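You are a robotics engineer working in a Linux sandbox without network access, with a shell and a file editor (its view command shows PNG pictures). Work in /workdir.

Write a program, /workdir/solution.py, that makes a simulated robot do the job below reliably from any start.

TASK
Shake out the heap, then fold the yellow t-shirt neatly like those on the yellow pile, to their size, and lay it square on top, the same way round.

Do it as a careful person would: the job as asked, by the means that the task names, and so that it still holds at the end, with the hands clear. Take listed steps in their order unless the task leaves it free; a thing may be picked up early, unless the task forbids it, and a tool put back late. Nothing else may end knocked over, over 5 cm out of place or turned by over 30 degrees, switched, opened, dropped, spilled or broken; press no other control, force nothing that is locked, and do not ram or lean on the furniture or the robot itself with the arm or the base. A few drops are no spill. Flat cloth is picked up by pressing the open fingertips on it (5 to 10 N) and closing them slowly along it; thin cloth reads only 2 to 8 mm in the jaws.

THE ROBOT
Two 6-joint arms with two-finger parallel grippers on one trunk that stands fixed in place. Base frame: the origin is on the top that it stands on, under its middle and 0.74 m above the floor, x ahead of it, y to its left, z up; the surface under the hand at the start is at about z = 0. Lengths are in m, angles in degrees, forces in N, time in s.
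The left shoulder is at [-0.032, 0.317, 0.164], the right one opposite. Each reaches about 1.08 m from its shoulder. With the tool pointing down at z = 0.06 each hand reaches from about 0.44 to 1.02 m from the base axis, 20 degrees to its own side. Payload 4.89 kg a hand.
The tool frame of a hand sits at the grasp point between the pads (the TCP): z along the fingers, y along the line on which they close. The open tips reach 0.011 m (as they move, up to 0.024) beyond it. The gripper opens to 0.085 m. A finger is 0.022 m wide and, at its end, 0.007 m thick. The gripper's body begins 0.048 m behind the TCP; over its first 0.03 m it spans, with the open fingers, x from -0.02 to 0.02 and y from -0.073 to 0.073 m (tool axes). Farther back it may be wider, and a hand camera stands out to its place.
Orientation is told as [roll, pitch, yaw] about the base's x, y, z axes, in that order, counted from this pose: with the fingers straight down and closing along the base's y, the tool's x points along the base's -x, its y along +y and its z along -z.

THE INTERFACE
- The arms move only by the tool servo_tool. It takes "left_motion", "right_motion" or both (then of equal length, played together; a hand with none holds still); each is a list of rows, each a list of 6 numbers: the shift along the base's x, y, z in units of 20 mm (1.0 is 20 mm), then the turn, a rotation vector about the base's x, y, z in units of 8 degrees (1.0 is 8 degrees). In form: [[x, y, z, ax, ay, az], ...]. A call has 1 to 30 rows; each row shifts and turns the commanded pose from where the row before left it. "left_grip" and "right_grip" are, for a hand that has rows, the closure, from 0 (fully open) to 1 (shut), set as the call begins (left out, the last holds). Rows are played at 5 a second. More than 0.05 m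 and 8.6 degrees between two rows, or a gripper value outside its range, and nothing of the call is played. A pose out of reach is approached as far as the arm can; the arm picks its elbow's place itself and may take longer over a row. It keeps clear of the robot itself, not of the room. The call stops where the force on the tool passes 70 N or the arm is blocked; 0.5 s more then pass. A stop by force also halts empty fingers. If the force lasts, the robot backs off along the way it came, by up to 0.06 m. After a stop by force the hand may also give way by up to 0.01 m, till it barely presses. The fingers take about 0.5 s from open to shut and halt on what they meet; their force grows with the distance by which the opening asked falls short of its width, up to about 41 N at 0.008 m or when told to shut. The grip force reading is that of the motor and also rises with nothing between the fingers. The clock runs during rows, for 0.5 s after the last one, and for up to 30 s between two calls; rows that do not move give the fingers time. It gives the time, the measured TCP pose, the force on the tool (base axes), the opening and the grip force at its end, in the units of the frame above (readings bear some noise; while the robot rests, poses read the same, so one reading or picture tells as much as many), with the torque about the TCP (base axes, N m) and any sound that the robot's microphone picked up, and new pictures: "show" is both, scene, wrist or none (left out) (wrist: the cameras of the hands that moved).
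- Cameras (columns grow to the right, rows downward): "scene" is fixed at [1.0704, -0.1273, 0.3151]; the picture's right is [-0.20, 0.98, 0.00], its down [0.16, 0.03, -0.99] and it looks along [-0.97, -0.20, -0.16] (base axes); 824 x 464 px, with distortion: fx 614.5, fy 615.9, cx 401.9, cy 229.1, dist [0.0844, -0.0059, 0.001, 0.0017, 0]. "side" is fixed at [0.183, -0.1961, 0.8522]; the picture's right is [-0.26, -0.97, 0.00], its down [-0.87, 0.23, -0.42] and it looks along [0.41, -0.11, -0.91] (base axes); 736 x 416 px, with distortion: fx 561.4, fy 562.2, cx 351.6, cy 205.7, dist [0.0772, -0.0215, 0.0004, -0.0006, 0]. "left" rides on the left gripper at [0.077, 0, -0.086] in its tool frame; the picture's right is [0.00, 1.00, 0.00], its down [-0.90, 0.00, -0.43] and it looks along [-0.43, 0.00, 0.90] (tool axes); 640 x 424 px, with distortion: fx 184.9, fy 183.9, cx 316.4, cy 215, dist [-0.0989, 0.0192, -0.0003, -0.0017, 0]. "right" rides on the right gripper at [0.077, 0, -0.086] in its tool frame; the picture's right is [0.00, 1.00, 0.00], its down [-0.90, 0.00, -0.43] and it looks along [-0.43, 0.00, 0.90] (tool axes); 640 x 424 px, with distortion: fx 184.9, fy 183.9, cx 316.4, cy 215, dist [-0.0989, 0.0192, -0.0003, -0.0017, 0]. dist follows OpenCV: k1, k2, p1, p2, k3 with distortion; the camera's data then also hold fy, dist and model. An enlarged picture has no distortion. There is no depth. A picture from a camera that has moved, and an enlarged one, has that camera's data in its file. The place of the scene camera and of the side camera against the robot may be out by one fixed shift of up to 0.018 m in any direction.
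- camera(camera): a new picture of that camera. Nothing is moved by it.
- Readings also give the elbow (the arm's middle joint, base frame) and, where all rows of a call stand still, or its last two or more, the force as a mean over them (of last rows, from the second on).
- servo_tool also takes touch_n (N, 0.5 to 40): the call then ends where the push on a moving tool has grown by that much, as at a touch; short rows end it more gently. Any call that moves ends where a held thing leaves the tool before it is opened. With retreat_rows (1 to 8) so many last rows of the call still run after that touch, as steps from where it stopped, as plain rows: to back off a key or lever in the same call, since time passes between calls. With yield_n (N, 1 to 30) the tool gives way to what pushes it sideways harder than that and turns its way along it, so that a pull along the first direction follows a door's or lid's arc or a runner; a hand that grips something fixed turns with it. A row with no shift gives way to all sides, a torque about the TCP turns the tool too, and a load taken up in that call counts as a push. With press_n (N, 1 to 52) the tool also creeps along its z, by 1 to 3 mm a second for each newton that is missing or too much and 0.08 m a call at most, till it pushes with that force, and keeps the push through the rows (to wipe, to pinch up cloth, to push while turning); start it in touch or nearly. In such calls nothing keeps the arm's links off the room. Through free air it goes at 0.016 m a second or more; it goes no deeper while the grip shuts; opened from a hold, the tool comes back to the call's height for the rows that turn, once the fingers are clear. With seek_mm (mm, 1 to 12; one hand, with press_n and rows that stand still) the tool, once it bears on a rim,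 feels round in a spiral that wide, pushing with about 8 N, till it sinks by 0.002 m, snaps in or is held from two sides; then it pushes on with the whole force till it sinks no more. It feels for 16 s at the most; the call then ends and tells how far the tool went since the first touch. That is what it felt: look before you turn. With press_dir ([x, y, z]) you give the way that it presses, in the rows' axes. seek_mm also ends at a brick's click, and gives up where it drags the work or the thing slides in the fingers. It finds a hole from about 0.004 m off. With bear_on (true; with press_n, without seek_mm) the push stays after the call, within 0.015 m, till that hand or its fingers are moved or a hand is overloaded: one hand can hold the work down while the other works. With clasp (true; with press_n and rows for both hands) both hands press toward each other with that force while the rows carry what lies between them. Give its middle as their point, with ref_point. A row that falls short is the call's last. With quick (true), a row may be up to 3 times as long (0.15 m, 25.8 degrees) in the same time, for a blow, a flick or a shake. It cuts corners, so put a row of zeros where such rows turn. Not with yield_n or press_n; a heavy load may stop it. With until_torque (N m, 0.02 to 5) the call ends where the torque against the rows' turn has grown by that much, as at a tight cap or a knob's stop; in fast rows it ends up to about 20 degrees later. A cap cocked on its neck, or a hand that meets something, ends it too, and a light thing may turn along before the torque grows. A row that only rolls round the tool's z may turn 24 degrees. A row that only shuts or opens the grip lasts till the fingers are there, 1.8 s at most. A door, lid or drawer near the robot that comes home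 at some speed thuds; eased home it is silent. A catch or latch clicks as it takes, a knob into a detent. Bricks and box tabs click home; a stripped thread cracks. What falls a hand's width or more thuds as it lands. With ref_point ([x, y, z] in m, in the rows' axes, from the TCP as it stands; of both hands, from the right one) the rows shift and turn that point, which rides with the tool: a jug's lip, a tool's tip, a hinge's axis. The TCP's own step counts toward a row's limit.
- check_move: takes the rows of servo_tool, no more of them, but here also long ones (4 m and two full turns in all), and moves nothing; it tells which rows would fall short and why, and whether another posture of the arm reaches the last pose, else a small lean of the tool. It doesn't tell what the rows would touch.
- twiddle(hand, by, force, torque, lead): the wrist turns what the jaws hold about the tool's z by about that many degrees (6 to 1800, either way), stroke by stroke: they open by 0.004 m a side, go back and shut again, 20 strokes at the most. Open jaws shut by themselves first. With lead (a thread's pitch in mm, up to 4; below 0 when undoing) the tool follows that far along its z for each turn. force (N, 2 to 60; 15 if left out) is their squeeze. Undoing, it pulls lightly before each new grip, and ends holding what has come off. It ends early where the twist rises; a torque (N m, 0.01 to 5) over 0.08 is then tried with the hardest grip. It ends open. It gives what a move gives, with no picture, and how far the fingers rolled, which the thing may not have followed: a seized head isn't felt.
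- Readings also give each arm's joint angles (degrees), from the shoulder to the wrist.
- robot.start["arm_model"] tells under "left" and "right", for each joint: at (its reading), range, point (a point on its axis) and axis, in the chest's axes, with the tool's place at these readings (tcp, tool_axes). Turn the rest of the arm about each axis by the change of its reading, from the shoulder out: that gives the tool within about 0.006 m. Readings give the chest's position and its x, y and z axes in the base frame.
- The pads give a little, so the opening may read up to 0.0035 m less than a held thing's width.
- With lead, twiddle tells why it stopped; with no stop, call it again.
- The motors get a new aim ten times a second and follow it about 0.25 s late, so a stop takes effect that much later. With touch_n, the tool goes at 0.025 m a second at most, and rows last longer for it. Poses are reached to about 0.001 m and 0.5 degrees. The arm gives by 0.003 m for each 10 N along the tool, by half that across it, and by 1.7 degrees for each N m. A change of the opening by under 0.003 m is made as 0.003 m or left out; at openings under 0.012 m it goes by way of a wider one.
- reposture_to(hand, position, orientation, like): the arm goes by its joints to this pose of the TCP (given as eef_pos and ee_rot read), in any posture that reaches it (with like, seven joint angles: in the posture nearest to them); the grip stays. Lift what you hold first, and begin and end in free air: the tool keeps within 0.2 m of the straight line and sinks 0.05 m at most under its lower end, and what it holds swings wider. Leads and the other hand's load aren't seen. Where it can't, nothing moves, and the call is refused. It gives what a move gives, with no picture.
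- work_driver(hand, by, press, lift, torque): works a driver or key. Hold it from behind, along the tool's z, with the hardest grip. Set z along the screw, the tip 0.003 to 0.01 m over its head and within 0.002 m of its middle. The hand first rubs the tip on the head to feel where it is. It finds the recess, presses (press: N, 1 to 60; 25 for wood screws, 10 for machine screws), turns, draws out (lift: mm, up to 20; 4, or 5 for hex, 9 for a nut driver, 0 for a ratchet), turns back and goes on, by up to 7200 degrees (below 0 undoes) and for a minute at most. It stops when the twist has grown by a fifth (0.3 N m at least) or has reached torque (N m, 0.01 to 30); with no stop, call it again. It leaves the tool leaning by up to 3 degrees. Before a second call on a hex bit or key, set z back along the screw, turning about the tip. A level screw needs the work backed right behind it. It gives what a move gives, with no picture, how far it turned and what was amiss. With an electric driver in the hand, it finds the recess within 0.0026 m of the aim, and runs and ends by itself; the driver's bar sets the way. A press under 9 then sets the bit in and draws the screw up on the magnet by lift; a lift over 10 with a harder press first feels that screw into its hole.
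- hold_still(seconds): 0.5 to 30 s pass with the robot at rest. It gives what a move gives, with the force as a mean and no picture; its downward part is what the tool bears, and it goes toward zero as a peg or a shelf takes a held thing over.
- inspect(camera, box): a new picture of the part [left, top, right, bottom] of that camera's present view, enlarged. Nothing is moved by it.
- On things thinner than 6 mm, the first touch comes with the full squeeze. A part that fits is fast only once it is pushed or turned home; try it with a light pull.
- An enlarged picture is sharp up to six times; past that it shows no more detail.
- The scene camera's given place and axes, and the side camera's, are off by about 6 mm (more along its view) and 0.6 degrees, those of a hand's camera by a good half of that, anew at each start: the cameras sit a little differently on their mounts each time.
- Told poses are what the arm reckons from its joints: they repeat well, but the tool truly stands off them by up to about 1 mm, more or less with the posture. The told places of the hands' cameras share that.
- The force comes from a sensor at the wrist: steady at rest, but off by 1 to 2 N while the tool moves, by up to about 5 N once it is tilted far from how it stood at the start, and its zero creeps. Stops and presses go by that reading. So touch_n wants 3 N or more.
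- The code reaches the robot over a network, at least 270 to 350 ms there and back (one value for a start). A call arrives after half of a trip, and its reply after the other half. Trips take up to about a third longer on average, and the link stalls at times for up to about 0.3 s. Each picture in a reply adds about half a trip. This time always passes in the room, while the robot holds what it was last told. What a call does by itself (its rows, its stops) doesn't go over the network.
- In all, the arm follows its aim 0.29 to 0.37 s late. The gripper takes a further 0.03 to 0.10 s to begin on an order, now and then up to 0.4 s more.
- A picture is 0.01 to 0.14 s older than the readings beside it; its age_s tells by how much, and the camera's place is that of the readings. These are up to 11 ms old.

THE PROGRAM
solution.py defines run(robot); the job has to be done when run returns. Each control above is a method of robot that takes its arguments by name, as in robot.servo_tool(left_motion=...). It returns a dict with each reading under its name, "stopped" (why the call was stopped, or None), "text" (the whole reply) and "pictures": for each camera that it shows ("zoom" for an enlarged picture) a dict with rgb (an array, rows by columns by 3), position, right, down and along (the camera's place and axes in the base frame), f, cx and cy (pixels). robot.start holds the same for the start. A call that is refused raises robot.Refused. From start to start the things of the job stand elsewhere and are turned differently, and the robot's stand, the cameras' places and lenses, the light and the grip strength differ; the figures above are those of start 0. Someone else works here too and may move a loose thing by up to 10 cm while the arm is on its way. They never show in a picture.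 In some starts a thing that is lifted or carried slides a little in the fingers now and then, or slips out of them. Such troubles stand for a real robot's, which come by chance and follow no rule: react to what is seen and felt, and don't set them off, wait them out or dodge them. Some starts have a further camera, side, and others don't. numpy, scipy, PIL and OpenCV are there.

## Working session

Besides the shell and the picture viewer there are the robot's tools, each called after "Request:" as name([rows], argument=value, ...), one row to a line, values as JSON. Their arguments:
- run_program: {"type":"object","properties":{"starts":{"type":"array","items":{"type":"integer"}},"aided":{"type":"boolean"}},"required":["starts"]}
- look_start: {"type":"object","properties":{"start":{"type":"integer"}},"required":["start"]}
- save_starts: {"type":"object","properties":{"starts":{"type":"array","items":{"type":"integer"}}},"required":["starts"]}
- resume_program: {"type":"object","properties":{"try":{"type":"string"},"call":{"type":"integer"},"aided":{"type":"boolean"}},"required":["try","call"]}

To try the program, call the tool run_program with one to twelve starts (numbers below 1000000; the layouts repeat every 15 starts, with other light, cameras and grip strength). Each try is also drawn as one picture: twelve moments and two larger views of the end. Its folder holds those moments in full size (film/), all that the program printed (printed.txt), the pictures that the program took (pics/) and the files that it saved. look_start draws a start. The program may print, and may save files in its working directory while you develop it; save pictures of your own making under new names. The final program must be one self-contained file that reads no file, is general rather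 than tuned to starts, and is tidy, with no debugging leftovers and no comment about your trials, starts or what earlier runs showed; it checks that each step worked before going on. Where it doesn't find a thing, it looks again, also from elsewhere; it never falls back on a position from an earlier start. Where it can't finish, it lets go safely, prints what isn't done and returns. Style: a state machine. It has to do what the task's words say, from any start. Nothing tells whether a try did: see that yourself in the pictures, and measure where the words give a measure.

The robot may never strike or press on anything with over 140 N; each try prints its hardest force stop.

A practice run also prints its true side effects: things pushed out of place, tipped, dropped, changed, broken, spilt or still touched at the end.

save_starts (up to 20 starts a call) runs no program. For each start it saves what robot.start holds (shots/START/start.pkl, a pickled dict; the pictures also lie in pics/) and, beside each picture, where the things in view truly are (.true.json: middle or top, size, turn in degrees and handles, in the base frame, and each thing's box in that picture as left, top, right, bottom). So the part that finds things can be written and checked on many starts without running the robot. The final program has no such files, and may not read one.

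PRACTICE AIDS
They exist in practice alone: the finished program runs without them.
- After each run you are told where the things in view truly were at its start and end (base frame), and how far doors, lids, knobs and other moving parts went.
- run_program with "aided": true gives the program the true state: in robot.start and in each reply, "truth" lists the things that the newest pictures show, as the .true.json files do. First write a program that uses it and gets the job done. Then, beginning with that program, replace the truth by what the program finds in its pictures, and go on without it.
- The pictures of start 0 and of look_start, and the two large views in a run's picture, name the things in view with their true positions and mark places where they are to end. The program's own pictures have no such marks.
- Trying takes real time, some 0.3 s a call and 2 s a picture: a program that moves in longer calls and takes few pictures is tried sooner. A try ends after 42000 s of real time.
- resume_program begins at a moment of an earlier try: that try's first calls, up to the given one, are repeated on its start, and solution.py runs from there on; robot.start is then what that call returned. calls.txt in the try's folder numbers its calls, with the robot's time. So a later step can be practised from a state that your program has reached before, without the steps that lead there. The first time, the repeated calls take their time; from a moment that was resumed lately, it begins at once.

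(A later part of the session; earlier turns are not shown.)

```bash
cd /workdir; ls; ls prog src tools
```

```text
log.txt
pics
prog
runs
shots
solution.py
src
start0
tools
view
prog:
a_geo.py
b_room.py
d_see.py

src:
arm.py
base0.py
base1.py
base2.py
c1.py
e1.py
e10.py
e11.py
e12.py
e13.py
e2.py
e3.py
e4.py
e5.py
e6.py
e7.py
e8.py
e9.py
lib3.py
prim3.py
prim4.py
see.py

tools:
dry.py
geo.py
m2.py
m3.py
m4.py
m5.py
mont.py
sv.py
t1.py
```

```bash
cd /workdir; cat prog/a_geo.py prog/b_room.py
```

```text
"""Shakes out a heaped t-shirt, folds it like those on the pile and lays it on top.

A state machine (Job, at the end) looks at the cloth after every step and picks
the next one from what it sees. Lengths are in m, angles in degrees.
"""
import itertools
import math
from collections import Counter, namedtuple
from enum import Enum, auto

import cv2
import numpy as np
from numpy.linalg import norm
from scipy import ndimage
from scipy.spatial.transform import Rotation

HANDS = ('left', 'right')
OTHER = {'left': 'right', 'right': 'left'}
SIDE = {'left': 1.0, 'right': -1.0}
AHEAD = np.array([1.0, 0.0])
UP = np.array([0.0, 0.0, 1.0])
DOWN = np.diag([-1.0, 1.0, -1.0])  # tool axes with the fingers straight down
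OPEN = 0.085                       # widest opening of the jaws
TIP = 0.024                        # from the TCP to the shut fingertips
EMPTY = 0.0008                     # shut jaws that read less hold nothing


# ---------------------------------------------------------------- geometry

def unit(v):
    return np.asarray(v, float) / max(norm(v), 1e-9)


def at(xy, z):
    return np.array([xy[0], xy[1], z], float)


def perp(d):
    return np.array([-d[1], d[0]])


def heading(d):
    return math.degrees(math.atan2(d[1], d[0]))


def way(angle):
    return np.array([math.cos(math.radians(angle)), math.sin(math.radians(angle))])


def swing(d, e):
    """The shortest turn from direction d to direction e."""
    return (heading(e) - heading(d) + 180) % 360 - 180


def turning(vector):
    return Rotation.from_rotvec(vector, degrees=True).as_matrix()


def spin(angle):
    return turning(UP * angle)


def lean(d, angle):
    """The turn that moves the wrist towards d."""
    return turning(at(perp(unit(d)), 0) * angle)


def jaws(d):
    """Tool axes that point down and close along d."""
    return spin(heading(d) - 90) @ DOWN


def pose(xy, z, axes):
    """The TCP pose that has the shut fingertips at a point."""
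    return at(xy, z) - TIP * axes[:, 2], axes


class Frame:
    """Shirt coordinates on the table: u across, v from the collar towards the hem."""

    def __init__(self, origin, down):
        self.o = np.asarray(origin, float)
        self.v = unit(down)
        self.u = -perp(self.v)

    def __call__(self, u, v):
        return self.o + np.multiply.outer(u, self.u) + np.multiply.outer(v, self.v)

    def of(self, xy):
        return (np.asarray(xy) - self.o) @ np.array([self.u, self.v]).T


class Pile(namedtuple('Pile', 'frame width length height')):
    """The top shirt of the pile; its frame starts at the collar."""

    @property
    def middle(self):
        return self.frame(0, self.length / 2)

    def corners(self, grow=0.0):
        u = np.array([-1, 1, 1, -1]) * (self.width / 2 + grow)
        return self.frame(u, self.length / 2 + np.array([-1, -1, 1, 1]) * (self.length / 2 + grow))

    def beside(self, xy):
        """How far points lie outside the pile, seen from above."""
        half = np.array([self.width, self.length]) / 2
        return norm(np.maximum(abs(self.frame.of(xy) - [0, half[1]]) - half, 0), axis=-1)
# ---------------------------------------------------------------- room for the arms
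# A path is a list of waypoints. A waypoint maps a hand to its (position, axes) and
# may also give "step", the longest row on the way there, and "leg", its part of the path.

BASES = {hand: np.array([0.06, 0.42 * SIDE[hand]]) for hand in HANDS}
BALLS = [3, 3, 8, 3, 8, 4, 3, 5, 2, 3, 2]  # per link, from the base to the fingers
RADII = np.repeat([.06, .06, .05, .056, .04, .042, .042, .043, .024, .028, .016], BALLS)
UPPER_ARM, ELBOW, WRIST, FINGERS = 6, 14, 25, 42  # where their balls begin
MAST = np.array([[[0, 0, 0.02], [0, 0, 0.07]]
                 + [[-0.3 * t, 0, 0.1 + t] for t in np.arange(20) * 0.04]])
MAST_RADII = np.array([0.055] * 2 + [0.024] * 20)
LEANS = np.array([(a, b) for a in range(-45, 46, 15) for b in range(-45, 46, 15)
                  if math.hypot(a, b) < 50])  # about the tool's x and y
LEANINGS = turning(np.c_[LEANS, np.zeros(len(LEANS))])

Edge = namedtuple('Edge', 'normal distance wall')
Plan = namedtuple('Plan', 'cost path hands')


def posture(hand, p, axes):
    """For TCP poses: the reserve of reach and joint range, and balls that cover the arm."""
    mirror = np.array([1.0, -SIDE[hand], 1.0])
    p, x, z = p * mirror, axes[:, :, 0] * mirror, axes[:, :, 2] * mirror
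    y = np.cross(z, x)
    shoulder = at(BASES['right'], 0.164) + 0 * p
    wrist3 = p - 0.242 * z
    d = wrist3 - shoulder
    pan = np.arctan2(d[:, 1], d[:, 0]) - np.arcsin(0.134 / np.maximum(norm(d[:, :2], axis=1), 0.135))
    out = np.stack([np.cos(pan), np.sin(pan), 0 * pan], 1)
    n = np.cross(UP, out)
    a = np.cross(z, n)
    a /= np.maximum(norm(a, axis=1, keepdims=True), 1e-6)
    wrist2 = wrist3 - 0.1 * a
    wrist1 = wrist2 - 0.134 * n
    d = wrist1 - shoulder
    span = norm(d, axis=1)
    bend = np.arccos(np.clip((span ** 2 - 0.425 ** 2 - 0.392 ** 2) / (2 * 0.425 * 0.392), -1, 1))
    lift = np.arctan2((d * out).sum(1), d[:, 2]) - np.arccos(
        np.clip((span ** 2 + 0.425 ** 2 - 0.392 ** 2) / (2 * span * 0.425), -1, 1))
    elbow = shoulder + 0.425 * (np.sin(lift)[:, None] * out + np.cos(lift)[:, None] * UP)
    pitch = lift + bend + np.arctan2(a[:, 2], (a * out).sum(1))
    yaw = np.arcsin(np.clip((z * n).sum(1), -1, 1))
    roll = np.arctan2((y * a).sum(1), -(x * a).sum(1))
    spare = np.array([[160], [160], [55], [65], [165]]) - np.degrees(
        [abs(pan), bend, -pitch, abs(yaw), abs(roll)])
    links = [(shoulder - 0.12 * UP, shoulder + 0.02 * UP),
             (shoulder + 0.06 * n, shoulder + 0.158 * n),
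             (shoulder + 0.138 * n, elbow + 0.138 * n),
             (elbow + 0.027 * n, elbow + 0.147 * n),
             (elbow + 0.007 * n, wrist1 + 0.007 * n),
             (wrist1 - 0.013 * n, wrist2),
             (wrist2 - 0.01 * a, wrist3 + 0.01 * a),
             (wrist3 - 0.02 * z, p - 0.085 * z),
             (p + 0.045 * x - 0.105 * z, p + 0.08 * x - 0.095 * z),
             (p - 0.06 * z - 0.035 * y, p - 0.06 * z + 0.035 * y),
             (p - 0.012 * y, p + 0.012 * y)]
    balls = [u[:, None] + (v - u)[:, None] * np.linspace(0, 1, count)[:, None]
             for (u, v), count in zip(links, BALLS)]
    return np.minimum(0.805 - span, 0.003 * spare.min(0)), np.concatenate(balls, 1) * mirror


def gap(a, radii_a, b, radii_b):
    """The least gap between two sets of balls, pose by pose."""
    square = (a * a).sum(2)[:, :, None] + (b * b).sum(2)[:, None] - 2 * a @ b.transpose(0, 2, 1)
    return (np.sqrt(np.maximum(square, 0)) - radii_a[:, None] - radii_b).min((1, 2))


def between_arms(left, right):
    return gap(left, RADII, right, RADII) - 0.012


def sample(path, step, turn):
    """Poses along a path for each hand of its first waypoint; later ones may leave a hand out."""
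    now = {hand: path[0][hand] for hand in HANDS if hand in path[0]}
    points = {hand: [p[None]] for hand, (p, _) in now.items()}
    turns = {hand: [axes[None]] for hand, (_, axes) in now.items()}
    for waypoint in path[1:]:
        goal = {hand: waypoint.get(hand, now[hand]) for hand in now}
        moves = {hand: (goal[hand][0] - p,
                        Rotation.from_matrix(goal[hand][1] @ axes.T).as_rotvec(degrees=True))
                 for hand, (p, axes) in now.items()}
        longest = min(step, waypoint.get('step', step))
        count = max(1, *(math.ceil(max(norm(shift) / longest, norm(twist) / turn) - 1e-6)
                         for shift, twist in moves.values()))
        t = np.arange(1, count + 1)[:, None] / count
        for hand, (shift, twist) in moves.items():
            points[hand].append(now[hand][0] + t * shift)
            turns[hand].append(turning(t * twist) @ now[hand][1])
        now = goal
    return {hand: (np.concatenate(points[hand]), np.concatenate(turns[hand])) for hand in now}


def poses_of(waypoint):
    return {hand: waypoint[hand] for hand in HANDS if hand in waypoint}


def raised(waypoint, height):
    return {hand: (p + UP * height, axes) for hand, (p, axes) in poses_of(waypoint).items()}


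def leg(plan, name):
    return [waypoint for waypoint in plan.path if waypoint.get('leg') == name]


class Room:
    """What stands round the arms, and paths that keep clear of it."""

    def __init__(self):
        self.edges = []
        self.pile = None

    def on_table(self, xy):
        """How far points lie within the table's edges."""
        return np.min([edge.distance - xy @ edge.normal for edge in self.edges], 0)

    def off_walls(self, xy):
        return np.min([np.ones(xy.shape[:-1])] + [edge.distance - xy @ edge.normal
                                                  for edge in self.edges if edge.wall], 0)

    def clearance(self, hand, p, axes):
        """The room that one arm has to spare at each pose, and its balls."""
        reserve, balls = posture(hand, p, axes)
        moving, radii = balls[:, UPPER_ARM:], RADII[UPPER_ARM:]
        spare = [reserve,
                 gap(balls[:, :ELBOW], RADII[:ELBOW], balls[:, WRIST:], RADII[WRIST:]) - 0.05,
                 gap(moving, radii, MAST, MAST_RADII) - 0.02,
                 (balls[:, UPPER_ARM:FINGERS, 2] - RADII[UPPER_ARM:FINGERS]).min(1) + 0.01,
                 (self.off_walls(moving[..., :2]) - radii).min(1) - 0.015]
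        if self.pile:
            above = np.maximum(moving[..., 2] - self.pile.height, 0)
            spare.append((np.hypot(self.pile.beside(moving[..., :2]), above) - radii).min(1))
        return np.min(spare, 0), balls

    def margin(self, path):
        """The least room along a path of both hands; below zero it can't be played."""
        bare = [poses_of(waypoint) for waypoint in path]
        spare, balls = zip(*(self.clearance(hand, *poses)
                             for hand, poses in sample(bare, 0.06, 20).items()))
        return min(np.min(spare), between_arms(*balls).min())

    def ease(self, path):
        """Leans the tools about their tips where the arms need the room; gives cost and path.

        The first waypoint is a pinch: there they may only lean about the line of closing.
        """
        if self.margin(path) > 0.008:
            return 0.0, path
        dense = [path[0]]
        for waypoint in path[1:]:
            poses = sample([dense[-1], poses_of(waypoint)], 0.1, 40)
            dense += [{**waypoint, **{hand: (p[i], axes[i]) for hand, (p, axes) in poses.items()}}
                      for i in range(1, len(poses['left'][0]))]
        size = norm(LEANS, axis=1)
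        change = norm(LEANS[:, None] - LEANS, axis=2)
        change = 1e-4 * change + 1e-5 * change ** 2
        pinching = np.where((LEANS[:, 0] == 0) & (size <= 30), 4e-4 * size ** 2, 9.0)
        total, trail = pinching[:, None] + pinching, []
        for waypoint in dense:
            leant, spare, balls = {}, {}, {}
            for hand in HANDS:
                p, axes = waypoint[hand]
                options = axes @ LEANINGS
                leant[hand] = (p + TIP * (axes[:, 2] - options[:, :, 2]), options)
                spare[hand], balls[hand] = self.clearance(hand, *leant[hand])
            i, j = np.nonzero(np.logical_and.outer(
                *(spare[hand] > min(0, spare[hand].max() - 0.01) for hand in HANDS)))
            room = np.full(total.shape, -0.2)
            room[i, j] = np.minimum(between_arms(balls['left'][i], balls['right'][j]),
                                    np.minimum(spare['left'][i], spare['right'][j]))
            hop = change if trail else np.where(change > 0, 99.0, 0.0)
            first = total[:, None, :] + hop[:, :, None]
            second = first.min(0)[:, :, None] + hop
            trail.append((first.argmin(0), second.argmin(1), leant))
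            total = (second.min(1) + 5e-5 * (size[:, None] + size)
                     + 3 * np.maximum(0.01 - room, 0) + (room < 0.002))
        i, j = np.unravel_index(total.argmin(), total.shape)
        for waypoint, (first, second, leant) in reversed(list(enumerate(trail))):
            dense[waypoint] = {**dense[waypoint], **{hand: (leant[hand][0][k], leant[hand][1][k])
                                                     for hand, k in zip(HANDS, (i, j))}}
            j = second[i, j]
            i = first[i, j]
        return 0.1 * total.min(), dense

    def choose(self, plans, tries=3):
        """The cheapest of the plans that has room, its tools leant as needed, or None."""
        def promise(plan):
            return (plan.cost + max(0.01 - self.margin(plan.path), 0)
                    + max(0.004 - self.margin(plan.path[:1]), 0))

        best = None
        for n, plan in enumerate(sorted(plans, key=promise)[:3 * tries]):
            if best and (n >= tries or best.cost <= plan.cost + 0.001):
                break
            cost, path = self.ease(plan.path)
            cost += plan.cost
            if (not best or cost < best.cost) and self.margin(path) > 0:
                best = Plan(cost, path, plan.hands)
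        return best

    def route(self, start, goal):
        """A path through free air between two waypoints, or None."""
        def high(waypoint):
            return {hand: (at(p, max(p[2], 0.14)), axes) for hand, (p, axes) in waypoint.items()}

        goal = {**start, **goal}
        a, b = high(start), high(goal)
        home = {hand: (np.array([0.42, 0.28 * SIDE[hand], 0.25]), DOWN) for hand in HANDS}
        half = {hand: ((a[hand][0] + b[hand][0]) / 2, spin(-30 * SIDE[hand]) @ DOWN) for hand in HANDS}
        vias = [[]] + [[{hand: b[hand]}] for hand in HANDS]
        for stop in (half, home):
            vias += [[stop]] + [[{**b, hand: stop[hand]}] for hand in HANDS]
            vias += [[{hand: stop[hand]}, {OTHER[hand]: b[OTHER[hand]]}] for hand in HANDS]
        vias += [[{hand: home[hand]}, home] + last for hand in HANDS
                 for last in ([], [{'left': b['left']}], [{'right': b['right']}])]
        ends = min(0.004, self.margin([a]) - 0.002, self.margin([b]) - 0.002)
        for least in (ends, ends - 0.01):
            for via in vias:
                if self.margin([a] + via + [b]) > least:
                    return without_stops(start, [a] + via + [b, goal])
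        return None


def without_stops(start, path):
    now, moving = dict(start), []
    for waypoint in path:
        if any(norm(p - now[hand][0]) + norm(axes - now[hand][1]) > 1e-3
               for hand, (p, axes) in waypoint.items()):
            moving.append(waypoint)
        now.update(waypoint)
    return moving
```

```bash
cd /workdir; cat prog/d_see.py
```

```text
# ---------------------------------------------------------------- seeing

def project(picture, points):
    """Pixels of points in a picture; far outside for what lies behind the camera."""
    d = points - np.asarray(picture['position'])
    z = d @ np.asarray(picture['along'])
    seen = z > 1e-3
    x, y = (d @ np.asarray(picture[axis]) / np.maximum(z, 1e-3) for axis in ('right', 'down'))
    if picture.get('dist') is not None:
        k1, k2, p1, p2, k3 = picture['dist']
        r = x * x + y * y
        seen &= r < 9
        s = 1 + k1 * r + k2 * r ** 2 + k3 * r ** 3
        x, y = (x * s + 2 * p1 * x * y + p2 * (r + 2 * x * x),
                y * s + p1 * (r + 2 * y * y) + 2 * p2 * x * y)
    pixels = np.stack([picture['f'] * x + picture['cx'],
                       picture.get('fy', picture['f']) * y + picture['cy']], -1)
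    return np.where(seen[..., None], pixels, -1e4).astype(np.float32)


class View:
    """A hand camera's picture, redrawn as a map of the level plane at height z."""

    def __init__(self, picture, middle, z, half=0.42, cell=0.002):
        self.picture, self.z, self.cell = picture, z, cell
        self.corner = np.asarray(middle, float) + half
        n = int(2 * half / cell)
        self.xy = self.place(np.stack(np.meshgrid(np.arange(n), np.arange(n)), -1))
        pixels = project(picture, np.dstack([self.xy, np.full((n, n), z)]))
        rows, columns = picture['rgb'].shape[:2]
        rows = min(rows, picture['cy'] + 0.2 * picture['f'])  # the fingers begin there
        self.seen = ((pixels > 1) & (pixels < [columns - 2, rows - 2])).all(-1)
        rgb = cv2.remap(picture['rgb'], pixels, None, cv2.INTER_LINEAR)
        self.rgb = cv2.GaussianBlur(rgb, (0, 0), 0.6).astype(np.float32)
        bright = self.rgb[..., :2].max(-1)
        self.cloth = (bright - self.rgb[..., 2] > 0.48 * bright) & (bright > 30) & self.seen

    def place(self, pixel):
        return self.corner - np.asarray(pixel, float)[..., ::-1] * self.cell

    def pixel(self, xy):
        return ((self.corner - np.asarray(xy, float)) / self.cell)[..., ::-1]

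    def read(self, layer, xy):
        column, row = np.moveaxis(self.pixel(xy), -1, 0)
        return ndimage.map_coordinates(layer, [row, column], order=1, mode='nearest')

    def hidden_by(self, pile):
        """The part of the map that the pile covers."""
        eye, foot = np.asarray(self.picture['position']), pile.corners(0.008)
        top = eye[:2] + (foot - eye[:2]) * (eye[2] - self.z) / (eye[2] - pile.height)
        hull = cv2.convexHull(np.int32(self.pixel(np.r_[foot, top])))
        return cv2.fillPoly(np.zeros(self.seen.shape, np.uint8), [hull], 1) > 0

    def pieces(self, mask):
        mask = cv2.morphologyEx(mask.astype(np.uint8), cv2.MORPH_OPEN, np.ones((3, 3)))
        contours = cv2.findContours(mask, cv2.RETR_EXTERNAL, cv2.CHAIN_APPROX_NONE)[0]
        return [c for c in contours if cv2.contourArea(c) * self.cell ** 2 > 0.006]

    def cloth_near(self, xy, without=None):
        """The piece of cloth nearest to a point, leaving out a pile; None if there is none."""
        pieces = self.pieces(self.cloth & ~self.hidden_by(without) if without else self.cloth)
        point = tuple(self.pixel(xy).tolist())
        if not pieces:
            return None
        return Cloth(self, max(pieces, key=lambda c: cv2.pointPolygonTest(c, point, True)))


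class Part:
    """A stretch of the shirt's outline, given by its right half, and the seam that runs along it."""

    def __init__(self, half, inward, seam=None):
        corners = np.array([(-u, v) for u, v in half[::-1]] + half)
        points, normals = [], []
        for a, b in zip(corners, corners[1:]):
            count = round(norm(b - a) / 0.008)
            points += [a + (b - a) * (i + 0.5) / count for i in range(count)]
            normals += [perp(unit(b - a)) * inward] * count
        self.points, self.normals, self.seam = np.array(points), np.array(normals), seam


def arc(half_width, v, bow):
    u = np.linspace(-half_width, half_width, 30)
    return np.c_[u, v - bow * u * u]


LENGTH = 0.43       # of the flat shirt, from the collar's tips to the hem
PRINT_AREA = 0.0024  # of the green picture on its chest
COLLAR_LINE = [(0.025, 0.011), (0.053, 0), (0.06, 0.013)]
COLLAR = Part(COLLAR_LINE + [(0.08, 0.021)], 1, arc(0.05, 0.031, 4.2))
NECK = Part(COLLAR_LINE + [(0.138, 0.044)], 1, COLLAR.seam)
HEM = Part([(0.154, 0), (0.155, -0.06)], -1, arc(0.13, -0.018, 0))
FRONT_SEAM = arc(0.045, 0.066, 12)

Fit = namedtuple('Fit', 'misfit frame')


class Cloth:
    """One piece of cloth in a view."""

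    def __init__(self, view, contour):
        self.view = view
        self.mask = cv2.drawContours(np.zeros(view.seen.shape, np.uint8), [contour], 0, 1, -1) > 0
        self.points = view.xy[self.mask]
        self.outline = view.place(contour[:, 0])
        self.middle = self.points.mean(0)
        self.whole = bool(ndimage.binary_erosion(view.seen, iterations=2)[self.mask].all())
        inside, outside = (ndimage.distance_transform_edt(m) for m in (self.mask, ~self.mask))
        depth = np.where(self.mask, inside - 0.5, 0.5 - outside)
        self.depth = cv2.GaussianBlur(depth, (0, 0), 1) * view.cell
        hue = view.rgb[..., 1] / (view.rgb[..., 0] + 1)
        self.print = view.xy[(hue > 1.35 * np.median(hue[self.mask])) & (self.depth > 0.003)]
        self.print_shown = len(self.print) * view.cell ** 2 / PRINT_AREA
        shade = np.log(view.rgb[..., :2].sum(-1) + 10)
        self.seams = cv2.GaussianBlur(shade, (0, 0), 3) - cv2.GaussianBlur(shade, (0, 0), 0.7)

    def within(self, xy):
        """How far points lie within the outline."""
        return self.view.read(self.depth, xy)

    def inward(self, xy, reach=0.004):
        slope = np.stack([self.within(xy + d) - self.within(xy - d) for d in np.eye(2) * reach], -1)
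        return slope / np.maximum(norm(slope, axis=-1, keepdims=True), 1e-9)

    def rim(self, start, d):
        """How far the cloth reaches from a point along d."""
        t = np.arange(0, 0.5, 0.001)
        return t[self.within(start + t[:, None] * d) > 0].max(initial=0)

    def sides(self, frame, v):
        """How far the cloth reaches to either side of the frame's axis, by the sign of u."""
        return {s: self.rim(frame(0, v), s * frame.u) for s in (1, -1)}

    def tip(self, point):
        """Where to pinch a corner of the outline, and the way into the cloth from there."""
        d = unit(self.points[norm(self.points - point, axis=1) < 0.035].mean(0) - point)
        return point + 0.016 * d, d

    def seam(self, frame, line):
        """How clearly a seam shows along a line."""
        return max(self.view.read(self.seams, frame(line[:, 0], line[:, 1] + shift)).mean()
                   for shift in np.linspace(-0.008, 0.008, 9))

    def settle(self, part, frame):
        """Slides a part of the outline from a frame onto the cloth's rim."""
        origin, axes = frame.o, np.array([frame.u, frame.v])
        for _ in range(12):
            xy = part.points @ axes + origin
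            middle, error, slope = xy.mean(0), self.within(xy), self.inward(xy)
            weight = 1 / np.sqrt(1 + (error / 0.005) ** 2)
            rates = np.c_[slope, (perp((xy - middle).T).T * slope).sum(1)] * weight[:, None]
            move = np.linalg.solve(rates.T @ rates + np.diag([1e-2, 1e-2, 1e-4]),
                                   -rates.T @ (error * weight))
            turn = spin(math.degrees(move[2]))[:2, :2].T
            origin, axes = (origin - middle) @ turn + middle + move[:2], axes @ turn
        xy = part.points @ axes + origin
        askew = 1 - (self.inward(xy) * (part.normals @ axes)).sum(1)
        misfit = np.minimum(abs(self.within(xy)), 0.02).mean() + 0.01 * askew.mean()
        return Fit(misfit, Frame(origin, axes[1]))

    def find(self, part):
        """The place along the whole rim where a part of the outline and its seam fit best."""
        rim = self.outline[::3]
        normal = self.inward(rim, 0.012)
        fits = []
        for k in np.array([1, 3, 5]) * len(part.points) // 6:
            angle = np.arctan2(normal[:, 1], normal[:, 0]) - math.radians(heading(part.normals[k]))
            axes = Rotation.from_rotvec(np.outer(-angle, UP)).as_matrix()[:, :2, :2]
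            origin = rim - part.points[k] @ axes
            xy, inward = part.points @ axes + origin[:, None], part.normals @ axes
            error = sum(np.minimum(abs(self.within(xy + d * inward) - d), 0.02).mean(1)
                        for d in (0.008, -0.008))
            fits += [self.settle(part, Frame(origin[i], axes[i, 1])) for i in np.argsort(error)[:3]]
        fits = [Fit(misfit + 0.004 * np.clip(1 - self.seam(frame, part.seam) / 0.025, 0, 1), frame)
                for misfit, frame in fits]
        return min(fits, key=lambda fit: fit.misfit)

    def box(self):
        """The smallest rectangle round the cloth: its middle, long direction, length and width."""
        middle, size, angle = cv2.minAreaRect(self.outline.astype(np.float32))
        return np.array(middle), way(angle + 90 * (size[1] > size[0])), max(size), min(size)

    def squareness(self):
        _, _, length, width = self.box()
        return len(self.points) * self.view.cell ** 2 / (length * width)


def overview(pictures, z):
    return [View(picture, (0.2, 0), z, 1.2, 0.008) for picture in pictures]


def find_table(pictures):
    """The table's four edges. It is told by its tint; an edge with no floor behind it is a wall."""
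    tints = []
    for view in overview(pictures, 0):
        red, green, blue = np.moveaxis(view.rgb, -1, 0)
        total = red + green + blue + 1
        plain = view.seen & (total > 120) & (blue > 0.7 * np.maximum(red, green))
        tint = np.where(plain, (2 * green - red - blue) / total, np.nan)
        tints.append(tint - np.nanmedian(tint[norm(view.xy - (0.3, 0), axis=-1) < 0.22]))
    known = np.isfinite(tints).any(0)
    xy, tint = view.xy[known], np.nanmedian(np.array(tints)[:, known], 0)
    vote = np.clip(tint / 0.02 + 1, -1, 1)
    marks = np.arange(-1.6, 1.6, 0.004)

    def rectangle(angle):
        normals = [way(angle + 90 * k) for k in range(4)]
        far = xy @ np.transpose(normals)
        limits = np.array(normals) @ (0.3, 0) + 0.15
        for k in list(range(4)) * 3:
            band = np.delete(far < limits, k, 1).all(1)
            sums = np.histogram(far[band, k], marks, weights=vote[band])[0].cumsum()
            limits[k] = marks[1 + sums.argmax()]
        return sums.max(), angle, normals, limits, far

    best = max(map(rectangle, range(0, 90, 3)), key=lambda found: found[0])
    best = max(map(rectangle, best[1] + np.linspace(-2, 2, 9)), key=lambda found: found[0])
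    _, _, normals, limits, far = best
    edges = []
    for k, (normal, limit) in enumerate(zip(normals, limits)):
        behind = np.delete(far < limits, k, 1).all(1) & (abs(far[:, k] - limit - 0.08) < 0.05)
        floor = behind.any() and np.percentile(tint[behind], 25) < -0.062
        overhung = (MAST[0, :, :2] @ normal).max() > limit
        log('edge', normal.round(2), round(limit, 3), behind.any() and np.percentile(tint[behind], [10, 25, 50]).round(3), overhung)
        edges.append(Edge(normal, limit, not (floor or overhung)))
    return edges


def find_cloths(pictures, room):
    """The pieces of cloth on the table, the squarest first."""
    views = overview(pictures, 0.03)
    votes = sum(view.cloth * 1.0 - 0.4 * view.seen for view in views)
    mask = (votes > 0) & (room.on_table(views[0].xy) > -0.05)
    return sorted((Cloth(views[0], piece) for piece in views[0].pieces(mask)),
                  key=lambda cloth: -cloth.squareness())


def print_height(pictures, near):
    """The height of the chest print near a point, from where the rays to it meet, or None."""
    cloths = [View(picture, near, 0.04, 0.2).cloth_near(near) for picture in pictures]
    across, eyes = [], []
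    for cloth in cloths:
        if cloth and 0.7 < cloth.print_shown < 1.4:
            eyes.append(np.asarray(cloth.view.picture['position']))
            ray = unit(at(cloth.print.mean(0), cloth.view.z) - eyes[-1])
            across.append(np.eye(3) - np.outer(ray, ray))
    if not across or np.linalg.eigvalsh(sum(across))[0] < 0.02:
        return None
    return np.linalg.solve(sum(across), sum(a @ eye for a, eye in zip(across, eyes)))[2]


def read_pile(cloth):
    """The top shirt of a pile, or None if the cloth is not a folded shirt with its print up."""
    if not cloth or not cloth.whole or cloth.squareness() < 0.85 or cloth.print_shown < 0.6:
        return None
    middle, down, length, width = cloth.box()
    down = down * np.sign((cloth.print.mean(0) - middle) @ down)
    frame = Frame(middle - down * length / 2, down)
    return Pile(frame, width, length, cloth.view.z)
```

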